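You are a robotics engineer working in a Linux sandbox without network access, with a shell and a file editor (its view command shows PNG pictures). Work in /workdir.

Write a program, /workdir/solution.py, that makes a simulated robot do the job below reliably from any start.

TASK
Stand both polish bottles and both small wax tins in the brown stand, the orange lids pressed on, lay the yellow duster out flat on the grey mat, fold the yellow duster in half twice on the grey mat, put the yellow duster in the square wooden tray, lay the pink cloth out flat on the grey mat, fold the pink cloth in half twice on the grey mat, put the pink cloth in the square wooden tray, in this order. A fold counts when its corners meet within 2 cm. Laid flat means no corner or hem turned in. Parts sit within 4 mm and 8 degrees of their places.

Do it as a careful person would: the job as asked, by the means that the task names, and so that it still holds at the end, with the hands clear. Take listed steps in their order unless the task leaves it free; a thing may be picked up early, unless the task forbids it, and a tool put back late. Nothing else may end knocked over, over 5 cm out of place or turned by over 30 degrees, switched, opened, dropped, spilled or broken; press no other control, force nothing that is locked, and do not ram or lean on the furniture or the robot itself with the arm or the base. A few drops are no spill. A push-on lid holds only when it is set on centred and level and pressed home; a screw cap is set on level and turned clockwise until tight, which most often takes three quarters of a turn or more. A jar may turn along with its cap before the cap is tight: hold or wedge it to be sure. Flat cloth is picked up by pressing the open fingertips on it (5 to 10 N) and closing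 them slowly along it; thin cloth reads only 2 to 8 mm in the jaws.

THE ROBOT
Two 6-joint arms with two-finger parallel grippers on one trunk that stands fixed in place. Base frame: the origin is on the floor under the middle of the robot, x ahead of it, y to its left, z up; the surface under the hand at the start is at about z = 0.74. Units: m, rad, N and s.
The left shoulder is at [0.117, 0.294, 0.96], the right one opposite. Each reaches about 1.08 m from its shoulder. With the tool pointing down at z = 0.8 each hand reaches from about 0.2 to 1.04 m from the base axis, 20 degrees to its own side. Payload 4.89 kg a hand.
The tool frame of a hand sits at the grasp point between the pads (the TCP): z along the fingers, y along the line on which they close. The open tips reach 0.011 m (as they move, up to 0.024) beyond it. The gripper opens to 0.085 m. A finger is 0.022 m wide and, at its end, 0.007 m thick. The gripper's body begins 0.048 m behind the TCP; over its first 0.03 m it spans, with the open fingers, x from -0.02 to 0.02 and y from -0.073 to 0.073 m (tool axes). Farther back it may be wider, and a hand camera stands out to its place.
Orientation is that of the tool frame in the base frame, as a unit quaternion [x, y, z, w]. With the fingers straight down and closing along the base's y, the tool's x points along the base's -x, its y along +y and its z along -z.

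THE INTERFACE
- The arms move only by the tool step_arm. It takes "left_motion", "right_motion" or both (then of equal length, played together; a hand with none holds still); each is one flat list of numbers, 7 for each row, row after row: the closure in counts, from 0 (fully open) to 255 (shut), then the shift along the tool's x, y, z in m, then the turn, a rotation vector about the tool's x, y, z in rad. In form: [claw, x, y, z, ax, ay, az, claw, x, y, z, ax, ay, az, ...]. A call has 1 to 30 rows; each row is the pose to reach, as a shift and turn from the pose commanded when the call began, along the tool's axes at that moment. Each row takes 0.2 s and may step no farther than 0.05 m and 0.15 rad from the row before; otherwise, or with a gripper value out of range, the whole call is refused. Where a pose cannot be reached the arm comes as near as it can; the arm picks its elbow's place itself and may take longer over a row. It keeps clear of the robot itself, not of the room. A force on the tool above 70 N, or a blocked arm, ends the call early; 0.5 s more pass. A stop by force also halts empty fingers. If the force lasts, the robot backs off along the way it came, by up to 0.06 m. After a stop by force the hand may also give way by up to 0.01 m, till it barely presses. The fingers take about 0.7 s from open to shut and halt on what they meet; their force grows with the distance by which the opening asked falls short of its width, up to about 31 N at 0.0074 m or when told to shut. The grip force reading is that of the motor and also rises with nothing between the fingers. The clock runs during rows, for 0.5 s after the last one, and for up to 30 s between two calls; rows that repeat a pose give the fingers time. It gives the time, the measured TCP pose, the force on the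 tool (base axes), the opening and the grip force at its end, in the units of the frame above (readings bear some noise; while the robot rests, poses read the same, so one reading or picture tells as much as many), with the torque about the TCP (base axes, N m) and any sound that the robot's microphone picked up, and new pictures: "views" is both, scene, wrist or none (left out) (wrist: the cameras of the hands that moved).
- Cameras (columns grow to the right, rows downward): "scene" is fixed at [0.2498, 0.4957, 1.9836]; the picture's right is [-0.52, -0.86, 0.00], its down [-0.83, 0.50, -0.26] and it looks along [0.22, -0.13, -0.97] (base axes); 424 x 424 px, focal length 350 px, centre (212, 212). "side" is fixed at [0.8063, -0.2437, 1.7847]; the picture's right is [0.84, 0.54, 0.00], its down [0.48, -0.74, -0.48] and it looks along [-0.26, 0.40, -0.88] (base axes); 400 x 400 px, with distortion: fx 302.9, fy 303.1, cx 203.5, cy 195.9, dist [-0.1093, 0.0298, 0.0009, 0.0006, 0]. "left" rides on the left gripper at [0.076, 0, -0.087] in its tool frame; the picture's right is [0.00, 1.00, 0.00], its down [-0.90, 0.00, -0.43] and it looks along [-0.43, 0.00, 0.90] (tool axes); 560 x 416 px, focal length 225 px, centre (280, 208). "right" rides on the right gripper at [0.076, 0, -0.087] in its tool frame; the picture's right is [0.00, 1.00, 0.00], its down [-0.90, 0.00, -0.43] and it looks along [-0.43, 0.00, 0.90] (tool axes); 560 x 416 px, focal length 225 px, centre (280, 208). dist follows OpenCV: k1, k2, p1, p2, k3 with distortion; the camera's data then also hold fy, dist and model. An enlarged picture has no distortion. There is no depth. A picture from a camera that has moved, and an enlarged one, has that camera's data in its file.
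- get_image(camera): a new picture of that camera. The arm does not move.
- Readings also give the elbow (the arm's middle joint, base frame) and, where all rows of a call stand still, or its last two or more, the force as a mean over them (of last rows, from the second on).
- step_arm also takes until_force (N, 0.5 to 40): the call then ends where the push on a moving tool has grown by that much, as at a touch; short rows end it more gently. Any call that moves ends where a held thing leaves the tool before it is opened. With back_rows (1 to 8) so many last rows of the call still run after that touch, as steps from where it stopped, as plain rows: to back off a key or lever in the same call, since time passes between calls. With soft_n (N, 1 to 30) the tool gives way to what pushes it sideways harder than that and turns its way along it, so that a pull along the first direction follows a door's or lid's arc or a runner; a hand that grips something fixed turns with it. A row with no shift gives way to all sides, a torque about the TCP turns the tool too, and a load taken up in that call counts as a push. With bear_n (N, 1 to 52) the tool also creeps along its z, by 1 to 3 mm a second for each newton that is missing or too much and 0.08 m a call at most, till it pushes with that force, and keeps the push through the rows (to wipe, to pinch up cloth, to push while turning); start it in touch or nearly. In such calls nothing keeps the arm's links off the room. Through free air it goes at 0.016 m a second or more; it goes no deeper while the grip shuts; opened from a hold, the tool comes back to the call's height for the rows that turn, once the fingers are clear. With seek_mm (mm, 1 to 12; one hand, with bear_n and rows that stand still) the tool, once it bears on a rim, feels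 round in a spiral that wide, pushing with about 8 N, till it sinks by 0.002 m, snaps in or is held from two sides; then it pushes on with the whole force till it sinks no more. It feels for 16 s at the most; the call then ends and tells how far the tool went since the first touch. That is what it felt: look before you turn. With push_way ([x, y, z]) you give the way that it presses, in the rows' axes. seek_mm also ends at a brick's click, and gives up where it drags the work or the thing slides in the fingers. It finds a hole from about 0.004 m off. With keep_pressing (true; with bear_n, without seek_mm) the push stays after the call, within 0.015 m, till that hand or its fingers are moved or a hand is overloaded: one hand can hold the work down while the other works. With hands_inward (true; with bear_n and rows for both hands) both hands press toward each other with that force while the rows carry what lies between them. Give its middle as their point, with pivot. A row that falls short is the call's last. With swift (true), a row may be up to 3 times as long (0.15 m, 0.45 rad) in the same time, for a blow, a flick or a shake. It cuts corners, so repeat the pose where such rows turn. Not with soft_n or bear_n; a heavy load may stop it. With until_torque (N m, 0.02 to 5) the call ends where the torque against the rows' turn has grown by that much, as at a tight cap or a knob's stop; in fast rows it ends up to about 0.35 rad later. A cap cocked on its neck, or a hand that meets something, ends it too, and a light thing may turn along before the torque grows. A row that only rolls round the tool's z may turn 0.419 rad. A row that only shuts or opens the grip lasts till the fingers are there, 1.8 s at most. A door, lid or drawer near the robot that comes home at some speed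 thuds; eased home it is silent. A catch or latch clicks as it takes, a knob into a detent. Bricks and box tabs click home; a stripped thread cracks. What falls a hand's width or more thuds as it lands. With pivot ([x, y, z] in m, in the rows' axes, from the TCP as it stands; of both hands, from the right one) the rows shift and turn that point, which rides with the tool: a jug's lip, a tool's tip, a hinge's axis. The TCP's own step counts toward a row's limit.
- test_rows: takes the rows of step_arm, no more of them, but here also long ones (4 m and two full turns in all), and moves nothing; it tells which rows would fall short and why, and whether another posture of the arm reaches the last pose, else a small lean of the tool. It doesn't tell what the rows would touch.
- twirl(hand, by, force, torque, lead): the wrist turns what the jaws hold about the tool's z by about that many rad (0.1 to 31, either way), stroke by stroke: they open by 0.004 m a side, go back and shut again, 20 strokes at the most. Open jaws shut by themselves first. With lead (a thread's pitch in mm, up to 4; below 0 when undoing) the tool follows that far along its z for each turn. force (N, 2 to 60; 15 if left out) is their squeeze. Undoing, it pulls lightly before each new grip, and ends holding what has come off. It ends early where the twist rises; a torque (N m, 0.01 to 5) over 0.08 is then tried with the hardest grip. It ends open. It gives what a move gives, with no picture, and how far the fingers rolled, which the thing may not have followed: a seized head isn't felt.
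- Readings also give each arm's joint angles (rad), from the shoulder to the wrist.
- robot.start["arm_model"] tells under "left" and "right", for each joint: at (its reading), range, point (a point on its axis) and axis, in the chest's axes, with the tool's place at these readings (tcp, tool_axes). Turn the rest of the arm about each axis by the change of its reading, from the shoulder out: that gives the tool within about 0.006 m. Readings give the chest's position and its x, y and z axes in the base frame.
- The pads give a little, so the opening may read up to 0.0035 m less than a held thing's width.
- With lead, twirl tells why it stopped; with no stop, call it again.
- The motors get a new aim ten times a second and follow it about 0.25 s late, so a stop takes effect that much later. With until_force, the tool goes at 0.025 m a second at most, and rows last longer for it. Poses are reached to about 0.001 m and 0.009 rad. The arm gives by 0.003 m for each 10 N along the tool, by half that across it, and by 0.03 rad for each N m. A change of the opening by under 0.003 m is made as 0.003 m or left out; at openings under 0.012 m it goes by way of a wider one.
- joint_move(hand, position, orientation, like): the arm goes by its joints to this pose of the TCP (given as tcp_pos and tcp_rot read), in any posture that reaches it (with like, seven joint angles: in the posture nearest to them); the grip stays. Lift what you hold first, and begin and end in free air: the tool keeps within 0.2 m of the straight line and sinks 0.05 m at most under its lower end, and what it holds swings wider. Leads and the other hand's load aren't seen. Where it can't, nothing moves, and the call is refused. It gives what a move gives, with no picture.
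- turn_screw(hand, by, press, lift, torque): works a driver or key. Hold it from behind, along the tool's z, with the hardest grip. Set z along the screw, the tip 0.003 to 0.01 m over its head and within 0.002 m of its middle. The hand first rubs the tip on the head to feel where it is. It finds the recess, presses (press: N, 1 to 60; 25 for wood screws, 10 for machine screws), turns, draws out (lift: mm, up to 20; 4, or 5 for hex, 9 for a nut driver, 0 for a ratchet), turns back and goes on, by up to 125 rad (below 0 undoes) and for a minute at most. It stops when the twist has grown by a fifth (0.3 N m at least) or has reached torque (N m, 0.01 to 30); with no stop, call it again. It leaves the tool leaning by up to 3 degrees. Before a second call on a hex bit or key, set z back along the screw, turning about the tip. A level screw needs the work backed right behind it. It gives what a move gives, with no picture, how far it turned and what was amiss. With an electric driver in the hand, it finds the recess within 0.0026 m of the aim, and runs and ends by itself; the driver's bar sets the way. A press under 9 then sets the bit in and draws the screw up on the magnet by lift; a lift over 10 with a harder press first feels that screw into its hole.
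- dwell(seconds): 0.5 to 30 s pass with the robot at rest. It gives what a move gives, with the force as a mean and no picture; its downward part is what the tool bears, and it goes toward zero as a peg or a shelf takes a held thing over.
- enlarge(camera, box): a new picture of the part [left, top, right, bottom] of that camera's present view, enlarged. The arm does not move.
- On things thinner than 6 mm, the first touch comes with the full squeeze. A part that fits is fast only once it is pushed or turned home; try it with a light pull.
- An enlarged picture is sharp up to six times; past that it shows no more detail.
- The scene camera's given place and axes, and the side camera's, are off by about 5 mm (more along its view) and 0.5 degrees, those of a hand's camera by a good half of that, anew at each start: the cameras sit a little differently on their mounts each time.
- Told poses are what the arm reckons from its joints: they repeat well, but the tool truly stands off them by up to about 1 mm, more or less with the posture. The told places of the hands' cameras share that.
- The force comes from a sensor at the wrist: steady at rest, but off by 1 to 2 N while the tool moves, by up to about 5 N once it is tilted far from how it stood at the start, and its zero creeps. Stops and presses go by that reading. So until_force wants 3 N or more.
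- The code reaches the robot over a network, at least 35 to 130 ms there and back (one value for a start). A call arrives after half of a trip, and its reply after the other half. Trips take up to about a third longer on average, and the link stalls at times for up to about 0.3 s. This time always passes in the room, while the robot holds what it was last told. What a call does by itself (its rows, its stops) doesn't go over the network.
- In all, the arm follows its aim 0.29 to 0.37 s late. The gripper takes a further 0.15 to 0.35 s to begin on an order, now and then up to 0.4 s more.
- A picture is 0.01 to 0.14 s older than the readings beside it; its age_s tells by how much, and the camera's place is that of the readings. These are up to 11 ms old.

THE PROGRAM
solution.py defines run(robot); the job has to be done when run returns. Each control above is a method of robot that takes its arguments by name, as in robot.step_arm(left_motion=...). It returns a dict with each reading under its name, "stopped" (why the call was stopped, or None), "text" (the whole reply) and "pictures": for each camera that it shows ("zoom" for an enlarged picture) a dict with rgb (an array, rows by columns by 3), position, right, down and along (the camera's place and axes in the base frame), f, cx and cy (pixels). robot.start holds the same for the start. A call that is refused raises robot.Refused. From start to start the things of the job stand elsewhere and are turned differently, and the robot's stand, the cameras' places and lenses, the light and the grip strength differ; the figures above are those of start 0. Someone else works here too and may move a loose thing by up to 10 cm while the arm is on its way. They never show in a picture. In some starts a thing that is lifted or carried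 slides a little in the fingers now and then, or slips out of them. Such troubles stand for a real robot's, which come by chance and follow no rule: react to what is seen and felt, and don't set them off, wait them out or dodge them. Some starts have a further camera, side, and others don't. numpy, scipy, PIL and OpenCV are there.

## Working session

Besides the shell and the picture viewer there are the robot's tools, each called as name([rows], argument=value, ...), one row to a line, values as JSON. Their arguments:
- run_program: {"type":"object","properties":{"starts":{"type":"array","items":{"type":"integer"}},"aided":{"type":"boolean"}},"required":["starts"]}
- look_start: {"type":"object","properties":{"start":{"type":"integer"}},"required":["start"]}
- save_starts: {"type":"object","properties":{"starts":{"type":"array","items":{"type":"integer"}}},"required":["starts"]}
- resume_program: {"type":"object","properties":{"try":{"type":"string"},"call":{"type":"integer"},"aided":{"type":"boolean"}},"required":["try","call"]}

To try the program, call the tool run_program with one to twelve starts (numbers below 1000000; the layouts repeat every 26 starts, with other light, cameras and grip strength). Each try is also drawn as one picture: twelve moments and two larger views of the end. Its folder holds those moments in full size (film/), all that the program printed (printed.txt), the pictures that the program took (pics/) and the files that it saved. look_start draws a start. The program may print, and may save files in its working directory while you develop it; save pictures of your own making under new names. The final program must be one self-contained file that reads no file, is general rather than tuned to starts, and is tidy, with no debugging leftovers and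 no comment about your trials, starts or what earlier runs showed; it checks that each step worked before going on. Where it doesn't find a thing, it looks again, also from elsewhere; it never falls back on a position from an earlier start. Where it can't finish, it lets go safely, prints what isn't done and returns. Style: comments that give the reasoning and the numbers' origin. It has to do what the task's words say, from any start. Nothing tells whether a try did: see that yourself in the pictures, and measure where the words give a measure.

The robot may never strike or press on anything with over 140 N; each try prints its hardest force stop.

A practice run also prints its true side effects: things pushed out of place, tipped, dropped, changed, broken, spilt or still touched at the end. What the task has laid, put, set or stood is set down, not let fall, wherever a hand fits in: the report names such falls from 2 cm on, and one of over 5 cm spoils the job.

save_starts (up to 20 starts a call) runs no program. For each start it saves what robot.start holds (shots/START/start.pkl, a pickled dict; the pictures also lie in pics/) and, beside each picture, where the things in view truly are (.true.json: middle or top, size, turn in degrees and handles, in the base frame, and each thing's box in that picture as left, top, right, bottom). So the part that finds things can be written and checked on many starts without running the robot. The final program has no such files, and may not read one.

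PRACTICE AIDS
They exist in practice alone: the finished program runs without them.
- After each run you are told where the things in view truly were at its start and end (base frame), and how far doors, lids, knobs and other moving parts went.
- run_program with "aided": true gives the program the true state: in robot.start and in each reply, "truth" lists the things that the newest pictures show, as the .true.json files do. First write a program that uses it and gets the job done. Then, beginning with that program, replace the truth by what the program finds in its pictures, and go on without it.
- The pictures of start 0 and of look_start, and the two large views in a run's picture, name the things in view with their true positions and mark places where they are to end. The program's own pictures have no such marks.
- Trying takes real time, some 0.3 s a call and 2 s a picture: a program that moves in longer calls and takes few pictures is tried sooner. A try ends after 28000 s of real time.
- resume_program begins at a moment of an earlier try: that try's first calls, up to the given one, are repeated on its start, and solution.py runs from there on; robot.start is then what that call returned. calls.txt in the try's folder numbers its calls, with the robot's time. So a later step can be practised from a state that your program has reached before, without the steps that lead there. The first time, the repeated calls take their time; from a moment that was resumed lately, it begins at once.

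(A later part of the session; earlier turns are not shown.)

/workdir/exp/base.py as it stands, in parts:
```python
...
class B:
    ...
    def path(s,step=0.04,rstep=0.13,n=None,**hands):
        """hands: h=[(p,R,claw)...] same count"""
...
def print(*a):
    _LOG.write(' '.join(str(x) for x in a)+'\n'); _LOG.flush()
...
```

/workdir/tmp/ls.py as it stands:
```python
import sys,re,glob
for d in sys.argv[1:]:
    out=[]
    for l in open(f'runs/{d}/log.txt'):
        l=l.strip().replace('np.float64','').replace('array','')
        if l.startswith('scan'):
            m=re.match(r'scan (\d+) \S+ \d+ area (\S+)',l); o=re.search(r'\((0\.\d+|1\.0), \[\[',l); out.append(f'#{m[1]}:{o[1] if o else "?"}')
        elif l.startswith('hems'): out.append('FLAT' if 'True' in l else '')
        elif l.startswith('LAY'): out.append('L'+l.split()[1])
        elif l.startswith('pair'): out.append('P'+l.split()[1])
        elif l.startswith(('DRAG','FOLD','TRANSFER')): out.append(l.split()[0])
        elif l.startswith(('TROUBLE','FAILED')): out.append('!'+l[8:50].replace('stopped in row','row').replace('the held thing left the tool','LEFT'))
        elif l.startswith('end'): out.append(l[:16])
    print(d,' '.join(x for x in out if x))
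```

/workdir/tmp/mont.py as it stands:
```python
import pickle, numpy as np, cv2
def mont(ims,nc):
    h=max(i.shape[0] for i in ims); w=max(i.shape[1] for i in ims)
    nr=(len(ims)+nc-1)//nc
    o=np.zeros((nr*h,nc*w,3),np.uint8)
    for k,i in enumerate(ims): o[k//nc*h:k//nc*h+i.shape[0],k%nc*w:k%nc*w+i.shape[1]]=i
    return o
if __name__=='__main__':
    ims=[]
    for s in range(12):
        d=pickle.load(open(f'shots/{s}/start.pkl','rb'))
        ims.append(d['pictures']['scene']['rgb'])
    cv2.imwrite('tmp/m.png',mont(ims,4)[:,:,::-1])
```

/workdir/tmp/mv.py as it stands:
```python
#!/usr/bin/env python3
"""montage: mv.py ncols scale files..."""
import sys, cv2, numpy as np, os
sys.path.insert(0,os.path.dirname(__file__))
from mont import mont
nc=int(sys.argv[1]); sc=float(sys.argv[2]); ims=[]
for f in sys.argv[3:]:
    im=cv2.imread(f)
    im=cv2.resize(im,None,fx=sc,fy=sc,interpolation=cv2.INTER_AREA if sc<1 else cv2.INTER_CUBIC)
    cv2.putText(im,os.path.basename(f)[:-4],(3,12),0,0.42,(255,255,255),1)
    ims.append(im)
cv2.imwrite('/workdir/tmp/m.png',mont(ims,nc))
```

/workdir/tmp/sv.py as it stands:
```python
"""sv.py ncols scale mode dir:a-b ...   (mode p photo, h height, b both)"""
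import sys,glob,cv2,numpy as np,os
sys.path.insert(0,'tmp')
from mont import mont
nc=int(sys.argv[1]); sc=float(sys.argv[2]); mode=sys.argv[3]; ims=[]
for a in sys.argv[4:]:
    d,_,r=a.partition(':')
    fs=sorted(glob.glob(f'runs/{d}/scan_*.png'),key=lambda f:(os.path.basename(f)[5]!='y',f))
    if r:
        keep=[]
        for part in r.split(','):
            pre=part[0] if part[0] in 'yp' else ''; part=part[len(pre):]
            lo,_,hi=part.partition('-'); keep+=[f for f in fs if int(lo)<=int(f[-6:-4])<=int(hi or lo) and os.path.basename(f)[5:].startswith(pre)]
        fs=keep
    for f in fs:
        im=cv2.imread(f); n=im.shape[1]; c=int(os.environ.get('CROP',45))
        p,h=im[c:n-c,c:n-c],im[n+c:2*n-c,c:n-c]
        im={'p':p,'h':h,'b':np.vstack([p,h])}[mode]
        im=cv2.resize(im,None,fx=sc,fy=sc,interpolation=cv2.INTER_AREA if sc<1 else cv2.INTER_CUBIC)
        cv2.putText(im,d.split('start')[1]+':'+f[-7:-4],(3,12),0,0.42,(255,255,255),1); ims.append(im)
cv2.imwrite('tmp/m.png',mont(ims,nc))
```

```bash
cd /workdir && cat src/40_parts.py
```

```text
# ---------------------------------------------------------------------------------------------
# Bottles, tins and lids. They stand on the right of the bench, so this is the right hand's work.
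# ---------------------------------------------------------------------------------------------
@dataclass(frozen=True)
class Kind:
    """A round thing, with its measures as taken from pictures."""
    name: str
    width: float
    height: float
    disc: float     # radius of its top face
    edge: tuple     # weights of log R, G, B that are higher on that face than round it
    hold: float     # the fingertips grip this far above its foot

    def colour(self, red, blue, light):
        """Its top face by log colour ratios; the limits lie midway to the other colours in view."""
        if self is BOTTLE:
            return (red > 0.55) & (blue > -0.3 * red)
        if self is TIN:
            return (red > -0.05) & (red < 0.31) & (blue < -0.3) & (light > -0.2)
        return (red > 0.33) & (blue < -0.3 * red) & (light > -0.5)


BOTTLE = Kind('bottle', 0.034, 0.087, 0.0095, (0, -1, 0), 0.033)
TIN = Kind('tin', 0.047, 0.036, 0.0232, (0.5, 0.5, 0), 0.022)
LID = Kind('lid', 0.051, 0.0135, 0.0253, (1, 0, 0), 0.003)

STAND_HALF = np.array([0.126, 0.033])
STAND_Z = TABLE_Z + 0.030
HOLES = ((BOTTLE, -0.0996), (BOTTLE, -0.0416), (TIN, 0.022), (TIN, 0.091))    # along the stand
HOLE_PLAY = 0.001       # a hole's radius exceeds its part's by this much
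# The height of a part's foot once it is in place, as felt on setting it down.
SEAT = {BOTTLE: TABLE_Z + 0.014, TIN: TABLE_Z + 0.014, LID: TABLE_Z + 0.040}
JOBS = [(kind, hole) for hole, (kind, _) in enumerate(HOLES)] + [(LID, 2), (LID, 3)]


def tip_reach(gap):
    """How far the fingertips reach beyond the TCP: they swing on links of 0.057."""
    return np.sqrt(0.057 ** 2 - (gap / 2 - 0.006) ** 2) - 0.0327


def find_discs(view, grey, kind, z, grid):
    """Middles of round patches of the kind's colour and size on the level z, best first."""
    patch = grid.draw(view, kind.colour(*view.chroma(grey)) * view.free(), z)
    n = int((kind.disc + 0.012) / grid.cell)
    radius = grid.cell * np.hypot(*np.mgrid[-n:n + 1, -n:n + 1])
    inside, ring = radius < kind.disc - 0.002, (radius > kind.disc + 0.004) & (radius < n * grid.cell)
    score = cv2.filter2D(patch, -1, inside / inside.sum() - ring / ring.sum())
    found = []
    while True:
        _, best, _, cell = cv2.minMaxLoc(score)
        if best < 0.6:
            return found
        found.append(grid.xy(cell))
        cv2.circle(score, cell, n, 0, -1)


def fit_rim(view, centre, z, radius, edge, search=0.004):
    """The middle of a round edge near centre, half of which at least has to show."""
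    image = cv2.GaussianBlur(np.log(view.rgb.astype(np.float32) + 10) @ np.float32(edge), (0, 0), 1.0)
    rays = way(np.linspace(0, 2 * np.pi, 72, endpoint=False)).T
    for reach in (search, 0.002):
        radii = radius + np.arange(-reach, reach, 0.0001)
        points = centre + rays[:, None] * radii[:, None]
        pixels = view.pixel(np.dstack([points, np.full(points.shape[:2], z)])).astype(np.float32)
        profile = cv2.remap(image, pixels, None, cv2.INTER_LINEAR, borderMode=cv2.BORDER_REPLICATE)
        fall = cv2.GaussianBlur(-np.gradient(profile, axis=1), (9, 1), 2)
        rim = points[np.arange(len(rays)), fall.argmax(axis=1)]
        fit = least_squares(lambda c: np.linalg.norm(rim - c[:2], axis=1) - c[2], np.r_[centre, radius],
                            loss='cauchy', f_scale=0.0003)
        centre, radius = fit.x[:2], fit.x[2]
    if np.mean(np.abs(fit.fun) < 0.0005) < 0.5:
        raise Trouble('a rim could not be made out')
    return centre


def find_stand(view, grey, near):
    """The stand's middle and the direction from its small holes to its large ones."""
    grid = Grid(near, 0.27, 0.002)
    red, blue, light = view.chroma(grey)
    brown = grid.draw(view, (red > 0.08) * (blue > -0.45) * (light < 0.1) * view.free(), STAND_Z)
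    cells = grid.cell * np.dstack(np.meshgrid(*[np.arange(-72, 73)] * 2))
    best = (0, None, None)
    for angle in np.pi / 2 + np.radians(np.arange(-30, 31, 1.5)):
        out = (np.abs(cells @ np.array([way(angle), across(way(angle))]).T) - STAND_HALF).max(axis=2)
        inside, ring = (out < 0) & (out > -0.01), (out > 0) & (out < 0.01)
        _, score, _, cell = cv2.minMaxLoc(cv2.filter2D(brown, -1, inside / inside.sum() - ring / ring.sum()))
        best = max(best, (score, grid.xy(cell), way(angle)), key=lambda b: b[0])
    note('stand', best)  # dev
    return best[1:] if best[0] > 0.4 else None


class Parts:
    hand = RIGHT

    def __init__(self, rig):
        self.rig = rig
        self.grey = rig.grey[self.hand]
        self.area = rig.mat + [-0.16, -0.39]    # the bench's front right quarter
        self.stand, self.along = self.area + [0.14, 0], None
        self.filled = [None] * len(HOLES)       # what shows on top in each hole
        self.snapped = set()                    # holes whose lid was heard to snap on
        self.fast = set()                       # holes whose lid has been pressed and felt to be home
        self.loose = {}

    def run(self):
        """Works through the jobs, each time doing the first that the pictures show to be open."""
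        for _ in range(16):
            try:
                self.check_stand()
                job = next((job for job in JOBS if not self.done(*job)), None)
                note('job', self.rig.state['time'], job and (job[0].name, job[1]), [k and k.name for k in self.filled])  # dev
                if job is None:
                    return
                kind, hole = job
                if self.filled[hole] is LID:
                    self.press_lid(hole)
                else:
                    self.fetch(kind, hole)
            except Trouble as trouble:
                note('TROUBLE', trouble)  # dev
                self.let_go()
        raise Trouble('the stand is not filled')

    def done(self, kind, hole):
        if kind is LID:
            return self.filled[hole] is LID and hole in self.fast
        return self.filled[hole] is not None

    # ----- seeing

    def hole(self, index):
        return self.stand + HOLES[index][1] * self.along

    def on_stand(self, xy):
        d = xy - self.stand
        return bool(np.all(np.abs([d @ self.along, d @ across(self.along)]) < STAND_HALF + 0.01))

    def check_stand(self):
        """Finds the stand from straight above and sees what stands in each of its holes."""
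        rig, centre = self.rig, self.stand
        for shift in ((0, 0), (0, 0), (-0.1, 0), (0.1, 0), (0, 0.15), (0, 0)):
            centre = self.stand + shift
            rig.travel({self.hand: rig.vantage(self.hand, centre, 0.40, np.pi / 2)}, JAW, hold=2)
            view = rig.look_at(self.hand, centre, 0.17, STAND_Z)
            self.stand, self.along = find_stand(view, self.grey, centre) or (self.stand, None)
            if self.along is not None and dist(self.stand, centre) < 0.025:
                break
        else:
            raise Trouble('the stand was not found')
        for index, (part, _) in enumerate(HOLES):
            self.filled[index] = None
            for kind in (part, LID) if part is TIN else (part,):
                tops = find_discs(view, self.grey, kind, SEAT[kind] + kind.height, Grid(self.hole(index), 0.05, 0.001))
                note('  hole', index, kind.name, [xy - self.hole(index) for xy in tops])  # dev
                if any(dist(xy, self.hole(index)) < 0.007 for xy in tops):
                    self.filled[index] = kind
        self.fast &= {index for index, kind in enumerate(self.filled) if kind is LID}

    def find_loose(self, wanted):
        """Maps the loose parts, from further places till one of the wanted kind shows."""
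        rig = self.rig
        self.loose = {kind: [] for kind in SEAT}
        for shift in ((0, 0), (-0.06, -0.12), (-0.05, 0.15), (0.12, -0.1), (0.15, 0.25), (0.3, 0), (0, 0.4)):
            centre = self.area + shift
            rig.travel({self.hand: rig.vantage(self.hand, centre, 0.42, heading(self.hand, centre))}, hold=2)
            view = rig.look_at(self.hand, centre, 0.26)
            for kind, found in self.loose.items():
                for xy in find_discs(view, self.grey, kind, TABLE_Z + kind.height, Grid(centre, 0.3, 0.002)):
                    new = all(dist(xy, old) > 0.025 for old in found)
                    if new and rig.on_bench(xy) and not self.on_stand(xy):
                        found.append(xy)
            note('loose', {k.name: v for k, v in self.loose.items()})  # dev
            if self.loose[wanted]:
                return self.loose[wanted]
        raise Trouble('no %s was found' % wanted.name)

    def over_head(self, centre, z, height, yaw):
        """The pose with the camera straight over centre, where an error in z shifts nothing."""
        return within_reach(self.hand, pose(centre + CAMERA_AT[0] * way(yaw), z + height + CAMERA_AT[2], yaw))

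    def spot(self, kind, near, z):
        """The middle of a part's top by its colour, from where the hand stands."""
        view = self.rig.look_at(self.hand, near, 0.045, z)
        found = find_discs(view, self.grey, kind, z, Grid(near, 0.06, 0.001))
        if not found:
            raise Trouble('the %s is not where it was' % kind.name)
        return view, min(found, key=lambda xy: dist(xy, near))

    def measure(self, kind, near, z):
        """The same by its rim, to a fraction of a millimetre."""
        view, xy = self.spot(kind, near, z)
        return fit_rim(view, xy, z, kind.disc, kind.edge)

    def obstacles(self):
        """(place, radius, top) of all that stands in this part of the bench."""
        things = [(xy, kind.width / 2, TABLE_Z + kind.height) for kind, found in self.loose.items() for xy in found]
        things += [(self.stand + s * self.along, STAND_HALF[1] + 0.005, STAND_Z) for s in np.linspace(-0.1, 0.1, 9)]
        return things + [(self.hole(index), kind.width / 2, SEAT[kind] + kind.height)
                         for index, kind in enumerate(self.filled) if kind]

    def room(self, kind, xy, yaw, spread):
        """For the hand with this part at each xy and yaw: the level gap between each of its
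        members and each obstacle, and the height of the part's foot at which one passes the other."""
        grip = kind.hold + tip_reach(kind.width)
        # Part, fingertips, knuckles, camera: offset ahead, offset aside, radius, underside over the foot.
        members = np.array([(0, 0, kind.width / 2, 0), (-0.08, 0, 0.035, grip + 0.06)]
                           + [(0, s * (kind.width / 2 + spread), 0.011, kind.hold) for s in (-1, 1)]
                           + [(0, s * 0.055, 0.018, grip + 0.015) for s in (-1, 1)])
        things = np.array([(*place, radius, top) for place, radius, top in self.obstacles()])
        ahead = way(np.atleast_1d(yaw))
        places = (np.reshape(xy, (-1, 1, 2)) + members[:, :1] * ahead.T[:, None]
                  + members[:, 1:2] * across(ahead).T[:, None])
        gaps = np.linalg.norm(places[:, :, None] - things[:, :2], axis=-1) - members[:, 2:3] - things[:, 2]
        return gaps, things[:, 3] - members[:, 3:]

    # ----- handling

    def grip_turn(self, kind, xy):
        """The turn of the hand that keeps it clearest of the neighbours."""
        yaws = heading(self.hand, xy) + np.linspace(-1.8, 1.8, 37)
        gaps, passes = self.room(kind, xy, yaws, 0.012)
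        room = np.where(passes > TABLE_Z, gaps, 1)[:, 1:].min(axis=(1, 2))
        return yaws[np.argmax(np.minimum(room, 0.02) - 0.002 * np.abs(yaws - np.pi / 2))]

    def pick(self, kind, xy):
        """Grips the part and returns its place, and that of its foot in the tool's axes."""
        rig, hand = self.rig, self.hand
        top = TABLE_Z + kind.height
        self.loose[kind] = [place for place in self.loose[kind] if dist(place, xy) > 0.02]
        yaw = self.grip_turn(kind, xy)
        rig.travel({hand: self.over_head(xy, top, 0.24 - kind.height * 0.8, yaw)}, floor=0.89, hold=2)
        xy = self.measure(kind, xy, top)
        rig.move({hand: [at_height(pose(xy, 0, yaw), rig.pose(hand)[2]), pose(xy, top + 0.035, yaw)]},
                 kind.width + 0.016, hold=2)
        # One more look just before the fingers go down, since someone may have moved it meanwhile.
        if dist(self.spot(kind, xy, top)[1], xy) > 0.007:
            raise Trouble('the %s has been moved' % kind.name)
        if rig.move({hand: pose(xy, TABLE_Z + kind.hold + tip_reach(kind.width), yaw)}, step=0.005, until_force=6):
            raise Trouble('the fingers met something on the way down')
        rig.set_gap([hand], kind.width - 0.012, hold=1)
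        self.check_grip(kind)
        foot = (np.r_[xy, TABLE_Z] - rig.pose(hand)[:3]) @ rig.axes(hand)
        return xy, foot * [1, 0, 1]     # the jaws have centred it

    def check_grip(self, kind):
        if not -0.005 < self.rig.gap(self.hand) - kind.width < 0.002:
            raise Trouble('the %s is not in the fingers' % kind.name)

    def holding(self, foot, xy, z, yaw):
        """The pose that has the held part's foot at xy and z."""
        q = pose(xy, z, yaw)
        return q - np.r_[frames(q)[0] @ foot, 0, 0, 0]

    def carry(self, kind, foot, goal, yaw):
        """Takes the held part over the goal, round tall things and 12 mm above the others: a
        bottle that drops from much higher falls over."""
        here = self.rig.pose(self.hand)
        best = (np.inf, None)
        for via in Grid((here[:2] + goal) / 2, 0.135, 0.03).points().reshape(-1, 2):
            line = np.vstack([np.linspace(here[:2], via, 25), np.linspace(via, goal, 25)])
            run = np.r_[0, np.cumsum(np.linalg.norm(np.diff(line, axis=0), axis=1))]
            yaws = np.interp(run, [0, 0.7 * run[-1] + 1e-6], [here[3], yaw])
            gaps, passes = self.room(kind, line, yaws, 0.004)
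            needed = np.where(gaps < 0.008, passes, 0).max(axis=(1, 2)).clip(MAT_Z) + 0.012
            heights = (needed - 2 * np.abs(run[:, None] - run)).max(axis=1)     # ramps, not steps
            cost = np.sum((heights[1:] - TABLE_Z) * np.diff(run))
            if cost < best[0] and self.rig.on_bench(via):
                best = (cost, np.column_stack([line, heights, yaws]))
        path = [self.holding(foot, p[:2], p[2], p[3]) for p in best[1]]
        self.rig.move({self.hand: thin_out(path, 0.018)}, step=0.025, hold=1)
        self.check_grip(kind)

    def fetch(self, kind, hole):
        rig, hand = self.rig, self.hand
        yaw = bearing(self.along)   # the jaws close across the stand, where nothing is beside them
        rim = SEAT[TIN] + TIN.height if kind is LID else STAND_Z
        rig.travel({hand: self.over_head(self.hole(hole), rim, 0.2, yaw)}, floor=0.88, hold=2)
        if kind is LID:
            goal = self.measure(TIN, self.hole(hole), rim)
        else:
            goal = fit_rim(rig.look_at(hand, self.hole(hole), 0.04, rim), self.hole(hole), rim,
                           kind.width / 2 + HOLE_PLAY, (-0.33, -0.33, -0.33), 0.006)
        origin, foot = self.pick(kind, min(self.find_loose(kind), key=lambda xy: dist(xy, goal)))
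        self.dbg(kind, foot, 'picked')  # dev
        picked_yaw, snaps = rig.pose(hand)[3], rig.snaps
        self.carry(kind, foot, goal, yaw)
        self.dbg(kind, foot, 'over')  # dev
        if not self.seat(kind, self.holding(foot, goal, SEAT[kind], yaw)):
            # It has shifted in the fingers, or the stand has; set it down and begin afresh.
            self.carry(kind, foot, origin, picked_yaw)
            rig.move({hand: self.holding(foot, origin, TABLE_Z - 0.01, picked_yaw)}, step=0.003, until_force=4)
        self.let_go()
        if rig.snaps > snaps:
            self.snapped.add(hole)

    def seat(self, kind, home):
        """Lowers the held part till it is home, feeling round if it lands on the rim."""
        rig, hand = self.rig, self.hand
        touched = rig.move({hand: raised(home, -0.006)}, step=0.002, until_force=4)
        self.check_grip(kind)
        note('  touch', bool(touched), rig.pose(hand)[2] - home[2])  # dev
        if touched and kind is LID:
            # A lid goes on with about 10 N; the fingers would slide on it at twice that.
            rig.move({hand: rig.pose(hand)}, hold=8, bear_n=12)
            note('  pressed', rig.pose(hand)[2] - home[2])  # dev
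        if touched and rig.pose(hand)[2] > home[2] + 0.005:
            rig.move({hand: rig.pose(hand)}, hold=4, bear_n=12 if kind is LID else 8, seek_mm=5)
            note('  sought', rig.pose(hand)[:3] - home[:3])  # dev
        if touched and rig.pose(hand)[2] < home[2] + 0.005:
            return True
        rig.move({hand: at_height(rig.pose(hand), home[2] + 0.045)}, step=0.02)
        return False

    def press_lid(self, hole):
        """Presses a lid with both fingertips. It is home once it lies low and has snapped, or
        has taken more than the 30 N that a push fit needs at most."""
        rig, hand = self.rig, self.hand
        top, yaw, gap = SEAT[LID] + LID.height, bearing(self.along), 0.025
        rig.travel({hand: self.over_head(self.hole(hole), top, 0.18, yaw)}, gap, floor=0.88, hold=2)
        home = pose(self.measure(LID, self.hole(hole), top), top + tip_reach(gap), yaw)
        rig.move({hand: [at_height(home, rig.pose(hand)[2]), raised(home, 0.02)]})
        if rig.move({hand: raised(home, -0.006)}, step=0.002, until_force=4):
            snaps = rig.snaps
            for force in (20, 32, 42):
                rig.move({hand: rig.pose(hand)}, hold=10, bear_n=force)
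                note('  lid', rig.pose(hand)[2] - home[2], rig.force(hand), rig.snaps)  # dev
                if rig.snaps > snaps or hole in self.snapped:
                    break
            if rig.pose(hand)[2] < home[2] + 0.002:
                self.fast.add(hole)
        rig.withdraw({hand: raised(home, 0.07)})

    def let_go(self):
        """Opens just enough to be clear of what is between the fingers and leaves straight up."""
        rig, hand = self.rig, self.hand
        if rig.pose(hand)[2] < 0.88:
            rig.set_gap([hand], min(JAW, max(rig.gap(hand) + 0.014, rig.opening[hand] + 0.026)))
            rig.withdraw({hand: at_height(rig.pose(hand), 0.89)})

    def dbg(self, kind, foot, tag):  # dev
        rig = self.rig  # dev
        rig.look(self.hand, [190, 170, 370, 416])  # dev
        for t in rig.truth or []:  # dev
            if 'centre' in t and 'size' in t and abs(t['size'][2] - kind.height) < 0.002:  # dev
                d = (np.array(t['centre']) - rig.pose(self.hand)[:3]) @ rig.axes(self.hand) - foot + [0, 0, kind.height / 2]  # dev
                if np.linalg.norm(d) < 0.04: note('  inhand', tag, d * 1000, t['tilt'], rig.gap(self.hand))  # dev
```

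```bash
cd /workdir && ls runs/014_start23 | head -40; sed -n 1,6p runs/014_start23/calls.txt | cut -c1-300; python3 tmp/ls.py $(cd runs; ls -d 014_*); python3 - <<'E'
import pickle
d=pickle.load(open('runs/014_start23/scan_y06.pkl','rb')) if __import__('os').path.exists('runs/014_start23/scan_y06.pkl') else pickle.load(open('runs/014_start23/scan_p06.pkl','rb'))
print(d['truth'])
E
```

```text
cal_left.pkl
cal_right.pkl
calls.txt
film
film.png
log.txt
pics
printed.txt
rig.pkl
scan_y01.pkl
scan_y01.png
scan_y02.pkl
scan_y02.png
scan_y03.pkl
scan_y03.png
scan_y04.pkl
scan_y04.png
scan_y05.pkl
scan_y05.png
scan_y06.pkl
scan_y06.png
scan_y07.pkl
scan_y07.png
scan_y08.pkl
scan_y08.png
scan_y09.pkl
scan_y09.png
scan_y10.pkl
scan_y10.png
scan_y11.pkl
scan_y11.png
scan_y12.pkl
scan_y12.png
scan_y13.pkl
scan_y13.png
scan_y14.pkl
scan_y14.png
solution.py
1 2.4 s step_arm
2 5.9 s step_arm
3 5.9 s get_image
4 8.5 s step_arm
5 8.5 s get_image
6 11.5 s step_arm
014_start12 #1:0.2 #2:0.37 !a pinch caught nothing #3:0.37 #4:0.45 #5:0.73 P0.28 #6:0.91 DRAG #7:0.94 L4 !a pinch caught nothing #8:0.95 L3 !row 1 (left hand): the force on #9:0.9 L0 !row 1 (left hand): the force on
014_start13 #1:0.17 #2:0.28 #3:0.44 #4:0.6 !a pinch caught nothing #5:0.59 #6:0.4 #7:0.33 #8:0.38 #9:0.35 #10:0.49 #11:0.48 !a pinch caught nothing #12:0.48 end 523.1 1483.2
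014_start14 #1:0.18 #2:0.28 #3:0.33 P0.05 #4:0.45 P0.08 !no clear way for the right hand #5:0.45 P0.08 !no clear way for the right hand #6:0.45 P0.08 !no clear way for the right hand #7:0.45 P0.08 !no clear way for the right hand #8:0.45 P0.08 !no clear way for the right hand #9:0.45 P0.08 !no clear way for the right hand #10:0.45 P0.08 !no clear way for the right hand #11:0.45 P0.08 !no clear way for the right hand #12:0.45 end 368.9 908.43
014_start18 #1:0.18 #2:0.48 P0.14 #3:0.71 P0.39 #4:0.9 DRAG #5:0.96 L4 #6:0.93 L3 #7:0.98 DRAG !a hand fell short of its pose #8:1.0 L2 #9:0.87 DRAG !a hand fell short of its pose #10:0.89 L1 #11:0.87 L0 !a pinch caught nothing #12:0.86 FOLD1 #13:0.54 FOLD2 #14:0.31 TRANSFER end 615.4 1784.5
014_start23 #1:0.18 !a pinch caught nothing #2:0.18 #3:0.41 P0.29 #4:0.94 L0 #5:0.94 L3 #6:0.99 L2 #7:0.98 L4 #8:0.96 DRAG #9:0.98 L1 #10:0.88 L0 !a pinch caught nothing #11:0.86 DRAG #12:0.88 FOLD1 #13:0.48 FOLD2 #14:0.27 TRANSFER end 595.6 1814.4
014_start27 #1:0.24 #2:0.38 P0.21 !a pinch caught nothing #3:0.38 P0.22 !a pinch caught nothing #4:0.4 P0.23 #5:0.63 P0.84 #6:0.91 L3 #7:0.95 L2 !row 16 (left hand): the held th !the pink cloth was not found !the pink cloth was not found !the pink cloth was not found !the pink cloth was not found !the pink cloth was not found FOLD1 ! pinch caught nothing end 537.0 1403.7
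014_start3 #1:0.24 #2:0.39 P0.09 #3:0.28 P0.06 #4:0.57 P0.25 #5:0.91 L2 !a pinch caught nothing #6:0.92 DRAG !no clear way for the right hand #7:0.93 DRAG !a hand fell short of its pose #8:0.95 L4 #9:0.97 L3 #10:0.89 DRAG #11:0.9 L1 !the cloth has slipped out #12:0.21 end 516.1 1505.5
014_start33 #1:0.18 #2:0.25 #3:0.36 #4:0.38 #5:0.33 #6:0.35 #7:0.36 !a pinch caught nothing #8:0.34 !a pinch caught nothing #9:0.33 #10:0.42 #11:0.74 P0.46 #12:0.93 FOLD1 #13:0.53 FOLD2 #14:0.32 TRANSFER end 605.5 1915.5
014_start4 #1:0.26 #2:0.41 P0.13 #3:0.47 P0.14 #4:0.59 !a pinch caught nothing #5:0.61 !row 28 (left hand): the held th #6:0.35 #7:0.42 #8:0.38 P0.11 !the cloth has slipped out !the pink cloth was not found !the pink cloth was not found !the pink cloth was not found !the pink cloth was not found end 536.6 1477.0
014_start5 #1:0.23 !a pinch caught nothing #2:0.23 !a pinch caught nothing #3:0.24 #4:0.37 P0.05 #5:0.5 P0.14 !a pinch caught nothing #6:0.5 P0.17 !a pinch caught nothing #7:0.48 !a pinch caught nothing #8:0.51 P0.21 !a hand fell short of its pose #9:0.23 #10:0.54 P0.21 !row 1 (right hand): the force o #11:0.54 P0.18 !a hand fell short of its pose !a hand fell short of its pose end 446.2 1251.0
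014_start7 #1:0.18 #2:0.46 P0.13 #3:0.41 P0.2 #4:0.61 P0.28 #5:0.83 L1 #6:0.83 L3 #7:0.97 DRAG #8:0.98 L4 !a pinch caught nothing #9:0.95 L2 !row 4 (left hand): the held thi #10:0.95 L0 #11:0.95 DRAG #12:1.0 FOLD1 #13:0.5 FOLD2 #14:0.27 TRANSFER end 612.2 1813.9
014_start9 #1:0.24 #2:0.38 P0.1 #3:0.29 #4:0.31 P0.14 #5:0.41 P0.16 #6:0.83 L3 #7:0.94 DRAG #8:0.95 L0 #9:0.92 DRAG #10:0.96 L4 #11:0.93 L1 #12:0.87 FOLD1 !topped in row 4 (left hand): the held thin end 579.8 1769.4
{'name': 'yellow duster', 'centre': [0.637, 0.002, 0.744], 'corners': [[0.47, -0.133, 0.743], [0.786, -0.148, 0.743], [0.801, 0.141, 0.743], [0.494, 0.149, 0.743]], 'top_z': 0.752, 'own_corners': [[0.47, -0.133, 0.743], [0.494, 0.149, 0.743], [0.801, 0.141, 0.743], [0.786, -0.148, 0.743]], 'lies_open': 0.99}
```

```bash
cd /workdir && grep -n "" runs/014_start23/calls.txt | sed -n 208,224p | cut -c1-260; ls runs/012_start100 runs/012_start105 | head -30
```

```text
208:208 379.4 s step_arm
209:209 379.5 s enlarge
210:210 381.2 s step_arm
211:211 381.3 s enlarge
212:212 385.0 s step_arm
213:213 386.2 s step_arm
214:214 388.0 s step_arm
215:215 389.3 s step_arm
216:216 396.4 s step_arm
217:217 398.0 s step_arm
218:218 402.7 s step_arm
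219:219 403.6 s step_arm
220:220 407.4 s step_arm
221:221 407.4 s enlarge
222:222 409.0 s step_arm
223:223 409.9 s step_arm
224:224 410.0 s enlarge
runs/012_start100:
cal_left.pkl
cal_right.pkl
calls.txt
film
film.png
log.txt
pics
printed.txt
solution.py

runs/012_start105:
cal_left.pkl
cal_right.pkl
calls.txt
film
film.png
log.txt
pics
printed.txt
solution.py
```

```bash
cd /workdir && awk '/^scan 8 /,/^scan 11 /' runs/014_start23/log.txt | sed 's/np.float64//g; s/array//g' | cut -c1-260; ls runs/014_start23/pics | sed -n 1,200p | tr '\n' ' ' | cut -c1-1500; python3 tmp/sv.py 4 0.8 b 014_start7:7-12,13,14
```

```text
scan 8 355.5 1100 area 0.0888 [0.03, 0.67, 0.0, 0.0, 0.74] (0.96, [[0.488, -0.139, 0.748], [0.515, 0.11, 0.748], [0.797, 0.155, 0.743], [0.778, -0.125, 0.743]])
  hems False [(0.246, (0.005), (0.0084), ([0. , 0.7])), (0.29, (0.003), (0.0053), ([0.7, 0. ])), (0.29, (0.014), (0.0095), ([0. , 0.7])), (0.308, (0.033), (0.0106), ([0.7, 0. ]))]
DRAG [-0.0003 -0.06    0.      0.      0.      0.    ]
  dragged [([-0.2,  1.6,  3.6]), ([-0.4,  2. ,  3.5])]
scan 9 381.2 1145 area 0.0909 [0.01, 0.26, 0.0, 0.0, 0.52] (0.98, [[0.484, -0.194, 0.745], [0.517, 0.066, 0.749], [0.801, 0.096, 0.743], [0.777, -0.183, 0.743]])
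  hems False [(0.256, (0.004), (0.0085), ([0. , 0.5])), (0.291, (0.003), (0.0065), ([0.5, 0. ])), (0.292, (0.014), (0.0128), ([0. , 0.3])), (0.309, (0.031), (0.0123), ([0.3, 0. ]))]
LAY 1 -1.5518621075439463 [1. 0.] 0
  touch 388.0 [(0.7431174844702717), (0.7426167650466046)]
  bear 389.3 [((0.7429), (4.71)), ((0.7423), (4.84))]
  shut 396.4 [((0.7444), (6.1), 0.0028), ((0.7436), (6.16), 0.0028)]
  lifted 398.0 [(0.0028, 4.0), (0.0028, 5.5)]
  stretch 403.6 0.2642131527034204 0.26808129726323304 [(([ 0.7, -0.1,  0.2]), 0.0028), (([-0.2,  1.1,  0.8]), 0.0028)]
scan 10 426.4 1283 area 0.0804 [0.16, 0.0, 0.0, 1.0] (0.88, [[0.792, 0.149, 0.765], [0.562, 0.131, 0.764], [0.531, -0.165, 0.746], [0.773, -0.151, 0.746]])
  hems False [(0.311, (0.025), (0.0046), ([0., 1.])), (0.261, (0.003), (0.008), ([1. , 0.2])), (0.299, (0.006), (0.0111), ([0.2, 0. ])), (0.231, (0.004), (0.0167), ([0., 0.]))]
LAY 0 1.5427179706962946 [1. 0.] 0
  touch 432.6 [(0.7452726371920205), (0.7433169089145053)]
  bear 433.9 [((0.7449), (3.97)), ((0.7425), (3.54))]
  shut 440.8 [((0.7459), (5.89), 0.0012), ((0.7444), (6.13), 0.0036)]
  lifted 442.3 [(0.0012, 27.7), (0.0028, 4.0)]
TROUBLE a pinch caught nothing
scan 11 461.3 1385 area 0.0786 [0.11, 0.0, 0.0, 0.2] (0.86, [[0.768, 0.14, 0.761], [0.55, 0.109, 0.764], [0.534, -0.167, 0.743], [0.773, -0.159, 0.746]])
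000_left.json 000_left.png 000_right.json 000_right.png 000_scene.json 000_scene.png 000_side.json 000_side.png 004_left.json 004_left.png 006_left.json 006_left.png 009_left.json 009_left.png 011_left.json 011_left.png 014_left.json 014_left.png 016_left.json 016_left.png 018_left.json 018_left.png 022_right.json 022_right.png 025_right.json 025_right.png 027_right.json 027_right.png 030_right.json 030_right.png 032_right.json 032_right.png 035_right.json 035_right.png 037_left.json 037_left.png 041_zoom.json 041_zoom.png 043_zoom.json 043_zoom.png 045_zoom.json 045_zoom.png 048_zoom.json 048_zoom.png 067_zoom.json 067_zoom.png 069_zoom.json 069_zoom.png 071_zoom.json 071_zoom.png 074_zoom.json 074_zoom.png 092_zoom.json 092_zoom.png 095_zoom.json 095_zoom.png 097_zoom.json 097_zoom.png 099_zoom.json 099_zoom.png 118_zoom.json 118_zoom.png 121_zoom.json 121_zoom.png 123_zoom.json 123_zoom.png 125_zoom.json 125_zoom.png 137_zoom.json 137_zoom.png 142_zoom.json 142_zoom.png 147_zoom.json 147_zoom.png 149_zoom.json 149_zoom.png 151_zoom.json 151_zoom.png 153_zoom.json 153_zoom.png 165_zoom.json 165_zoom.png 169_zoom.json 169_zoom.png 173_zoom.json 173_zoom.png 175_zoom.json 175_zoom.png 178_zoom.json 178_zoom.png 180_zoom.json 180_zoom.png 190_zoom.json 190_zoom.png 196_zoom.json 196_zoom.png 200_zoom.json 200_zoom.png 202_zoom.json 202_zoom.png 204_zoom.json 204_zoom.png 206_zoom.json 206_zoom.png 218_zoom.json 218_zoom.png 220_zoom.json 220_zoom.png 222_zoom.json 222_zoom.png
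```

View /workdir/tmp/m.png

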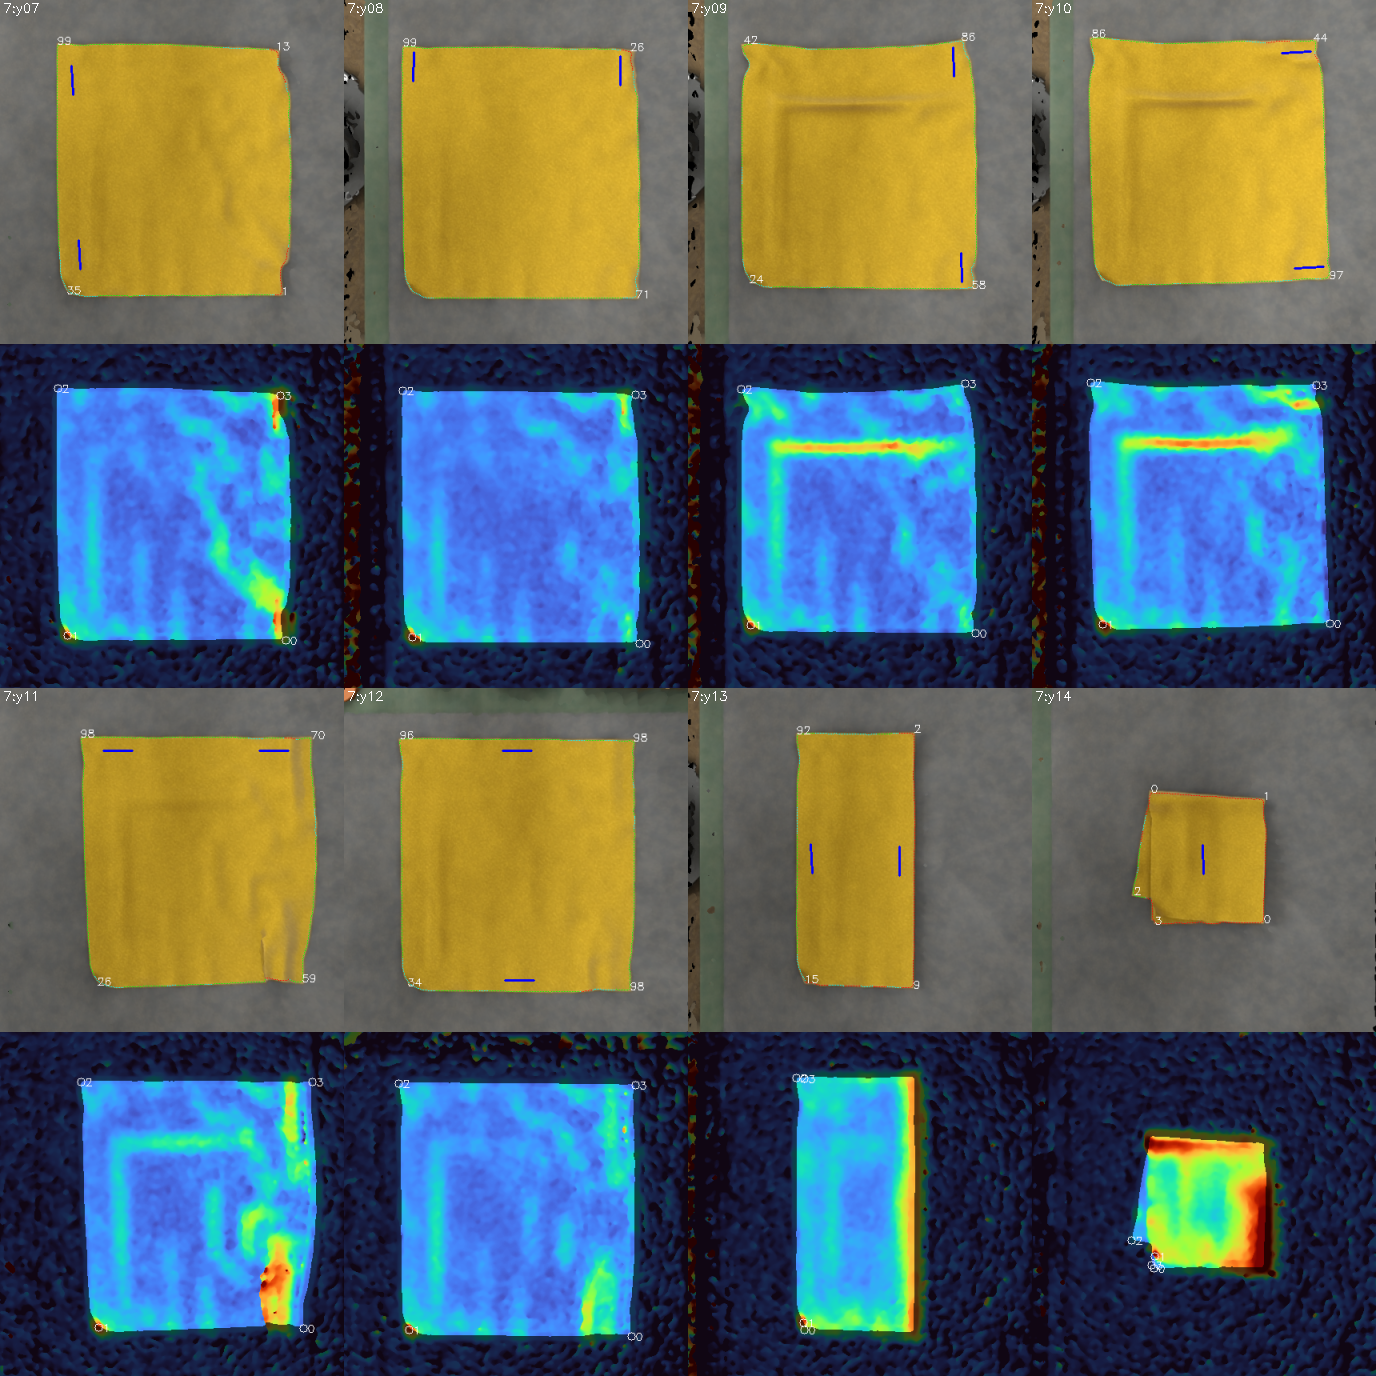

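```bash
cd /workdir && python3 tmp/mv.py 3 0.8 runs/014_start23/pics/{137,142,165,169,220,222}_zoom.png; cat runs/014_start23/pics/220_zoom.json
```

```text
{"position": [0.5721, 0.2033, 0.8456], "right": [0.8247, -0.0013, -0.5656], "down": [0.241, -0.9039, 0.3535], "along": [-0.5117, -0.4278, -0.745], "f": 407.4, "cx": 280.0, "cy": 195.3, "age_s": 0.077}
```

View /workdir/tmp/m.png

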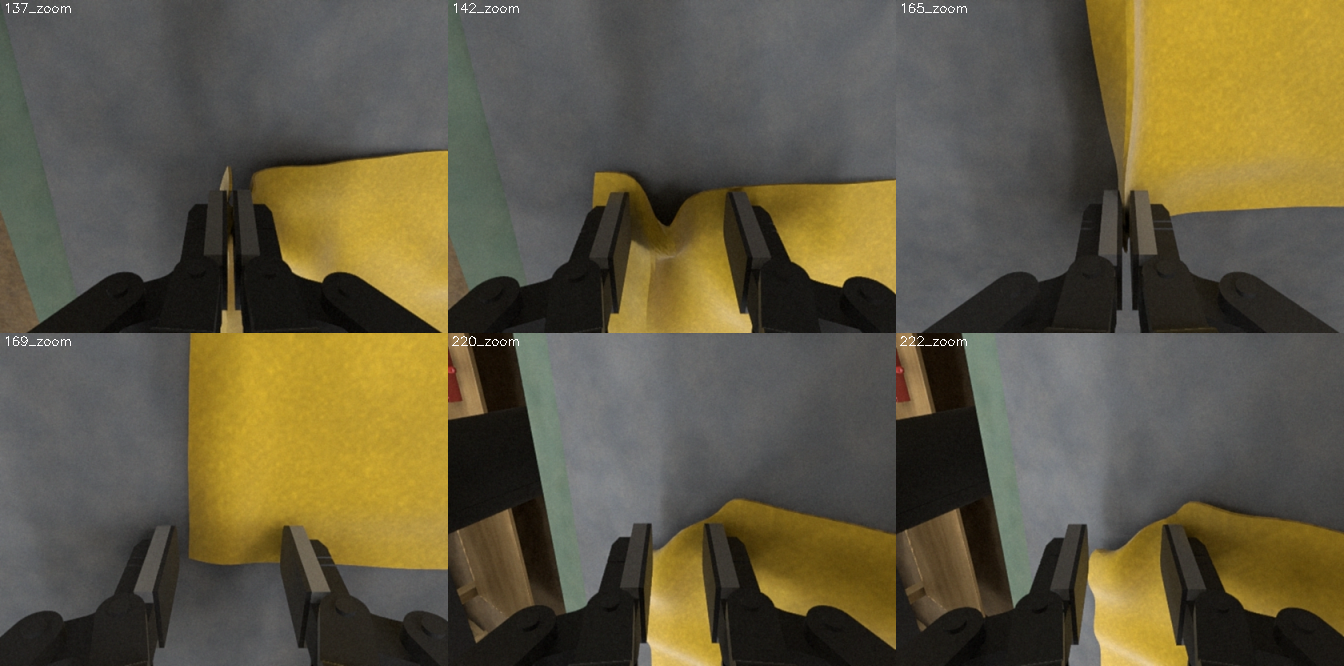

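```bash
cd /workdir && awk '/^scan 8 /,0' runs/014_start12/log.txt | sed 's/np.float64//g; s/array//g' | cut -c1-420; echo ------; awk '/^scan 8 /,0' runs/014_start5/log.txt | sed 's/np.float64//g; s/array//g' | cut -c1-420; python3 -c "
import pickle
for s in (12,5): print(pickle.load(open('runs/014_start%d/rig.pkl'%s,'rb'))[2])"; python3 tmp/sv.py 3 0.9 p 014_start12:7-9 014_start5:8,10,11
```

```text
scan 8 320.7 872 area 0.0882 [0.56, 0.0, 0.0, 0.99] (0.95, [[0.454, 0.157, 0.743], [0.74, 0.139, 0.756], [0.75, 0.398, 0.743], [0.485, 0.441, 0.768]])
  hems False [(0.285, (0.017), (0.0071), ([0., 1.])), (0.291, (0.011), (0.0038), ([1. , 0.6])), (0.268, (0.005), (0.015), ([0.6, 0. ])), (0.273, (0.023), (0.017), ([0., 0.]))]
LAY 3 1.6173432155270095 [1. 0.] 0
  !! 325.3 ['stops so far: 1, the hardest at 70 N', 'stopped in row 1 (left hand): the force on the tool passed its limit at 70 N (the readings are from after the stop); the commanded pose is now the measured one']
TROUBLE stopped in row 1 (left hand): the force on the tool passed its limit at 70 N (the readings are from after the stop); the commanded pose is now the measured one
  !! 326.4 ['stops so far: 1, the hardest at 70 N']
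  !! 328.7 ['stops so far: 1, the hardest at 70 N']
  !! 329.8 ['stops so far: 1, the hardest at 70 N']
  !! 332.6 ['stops so far: 1, the hardest at 70 N']
  !! 335.5 ['stops so far: 1, the hardest at 70 N']
  !! 337.6 ['stops so far: 1, the hardest at 70 N']
  !! 339.6 ['stops so far: 1, the hardest at 70 N']
  !! 341.6 ['stops so far: 1, the hardest at 70 N']
scan 9 341.6 907 area 0.0849 [0.08, 0.0, 0.0, 1.0] (0.9, [[0.458, 0.151, 0.743], [0.746, 0.156, 0.745], [0.75, 0.398, 0.743], [0.485, 0.441, 0.768]])
  hems False [(0.289, (0.018), (0.0068), ([0., 1.])), (0.287, (0.007), (0.0062), ([1. , 0.1])), (0.255, (0.007), (0.0159), ([0.1, 0. ])), (0.271, (0.023), (0.0164), ([0., 0.]))]
LAY 0 1.5511114727013648 [1. 0.] 0
  !! 345.1 ['stops so far: 1, the hardest at 70 N']
  !! 346.2 ['stops so far: 2, the hardest at 70 N', 'stopped in row 1 (left hand): the force on the tool passed its limit at 70 N (the readings are from after the stop); the commanded pose is now the measured one']
TROUBLE stopped in row 1 (left hand): the force on the tool passed its limit at 70 N (the readings are from after the stop); the commanded pose is now the measured one
  !! 348.3 ['stops so far: 2, the hardest at 70 N']
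------
scan 8 317.2 879 area 0.0466 [0.11, 0.0, 0.0, 0.0, 0.97, 0.0, 0.09, 0.12] (0.51, [[0.679, 0.384, 0.743], [0.698, 0.266, 0.743], [0.565, 0.282, 0.743], [0.439, 0.44, 0.746]])
  pair 0.21 False 1.392463697156055 [-1.  0.] 0.3
  touch 324.4 [(0.7453375361548772), (0.7449851116136286)]
  bear 325.8 [((0.745), (4.89)), ((0.7441), (3.74))]
  shut 332.9 [((0.7462), (6.19), 0.0029), ((0.7446), (6.09), 0.0029)]
  lifted 334.4 [(0.0029, 3.8), (0.0029, 3.6)]
  !! 337.0 ['left hand out of reach, approached as far as the arm can: row 9 (row 9: the arm would meet the other arm; short by 0.025 m and 0.07 rad)']
TROUBLE a hand fell short of its pose
scan 9 357.3 1018 area 0.0201 [0.01, 0.0, 0.0, 0.0, 0.0, 0.09] (0.23, [[0.633, 0.498, 0.743], [0.698, 0.469, 0.743], [0.482, 0.365, 0.743], [0.478, 0.385, 0.747]])
  touch 364.5 [(0.7462178688245384)]
  bear 365.8 [((0.7458), (4.08))]
  shut 372.9 [((0.747), (6.16), 0.0041)]
  lifted 374.5 [(0.0036, 3.1)]
scan 10 397.5 1158 area 0.0504 [1.0, 0.0, 0.0, 0.0, 0.0] (0.54, [[0.553, 0.233, 0.765], [0.566, 0.124, 0.741], [0.607, 0.231, 0.755], [0.592, 0.489, 0.76]])
  pair 0.21 False -0.7595726076683031 [-1.  0.] 0.4
  !! 404.6 ['stops so far: 1, the hardest at 70 N', 'stopped in row 1 (right hand): the force on the tool passed its limit at 70 N (the readings are from after the stop); the commanded pose is now the measured one']
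TROUBLE stopped in row 1 (right hand): the force on the tool passed its limit at 70 N (the readings are from after the stop); the commanded pose is now the measured one
  !! 406.2 ['stops so far: 1, the hardest at 70 N']
  !! 407.5 ['stops so far: 1, the hardest at 70 N']
  !! 408.7 ['stops so far: 1, the hardest at 70 N']
  !! 413.8 ['stops so far: 1, the hardest at 70 N']
  !! 417.6 ['stops so far: 1, the hardest at 70 N']
  !! 419.6 ['stops so far: 1, the hardest at 70 N']
  !! 421.7 ['stops so far: 1, the hardest at 70 N']
  !! 423.7 ['stops so far: 1, the hardest at 70 N']
scan 11 423.7 1206 area 0.0502 [0.93, 0.0, 0.0, 0.0, 0.0] (0.54, [[0.553, 0.231, 0.763], [0.566, 0.124, 0.741], [0.607, 0.231, 0.755], [0.592, 0.489, 0.76]])
  pair 0.18 False -0.7515108315016743 [-1.  0.] 0.4
  !! 430.6 ['stops so far: 1, the hardest at 70 N']
  !! 432.4 ['stops so far: 1, the hardest at 70 N']
TROUBLE a hand fell short of its pose
  !! 434.3 ['stops so far: 1, the hardest at 70 N']
  !! 435.6 ['stops so far: 1, the hardest at 70 N']
  !! 436.7 ['stops so far: 1, the hardest at 70 N']
  !! 441.7 ['stops so far: 1, the hardest at 70 N']
TROUBLE a hand fell short of its pose
  !! 444.1 ['stops so far: 1, the hardest at 70 N']
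  !! 445.1 ['stops so far: 1, the hardest at 70 N']
  !! 446.2 ['stops so far: 1, the hardest at 70 N']
end 446.2 1251.0633432865143
[0.556 0.406]
[0.656 0.406]
```

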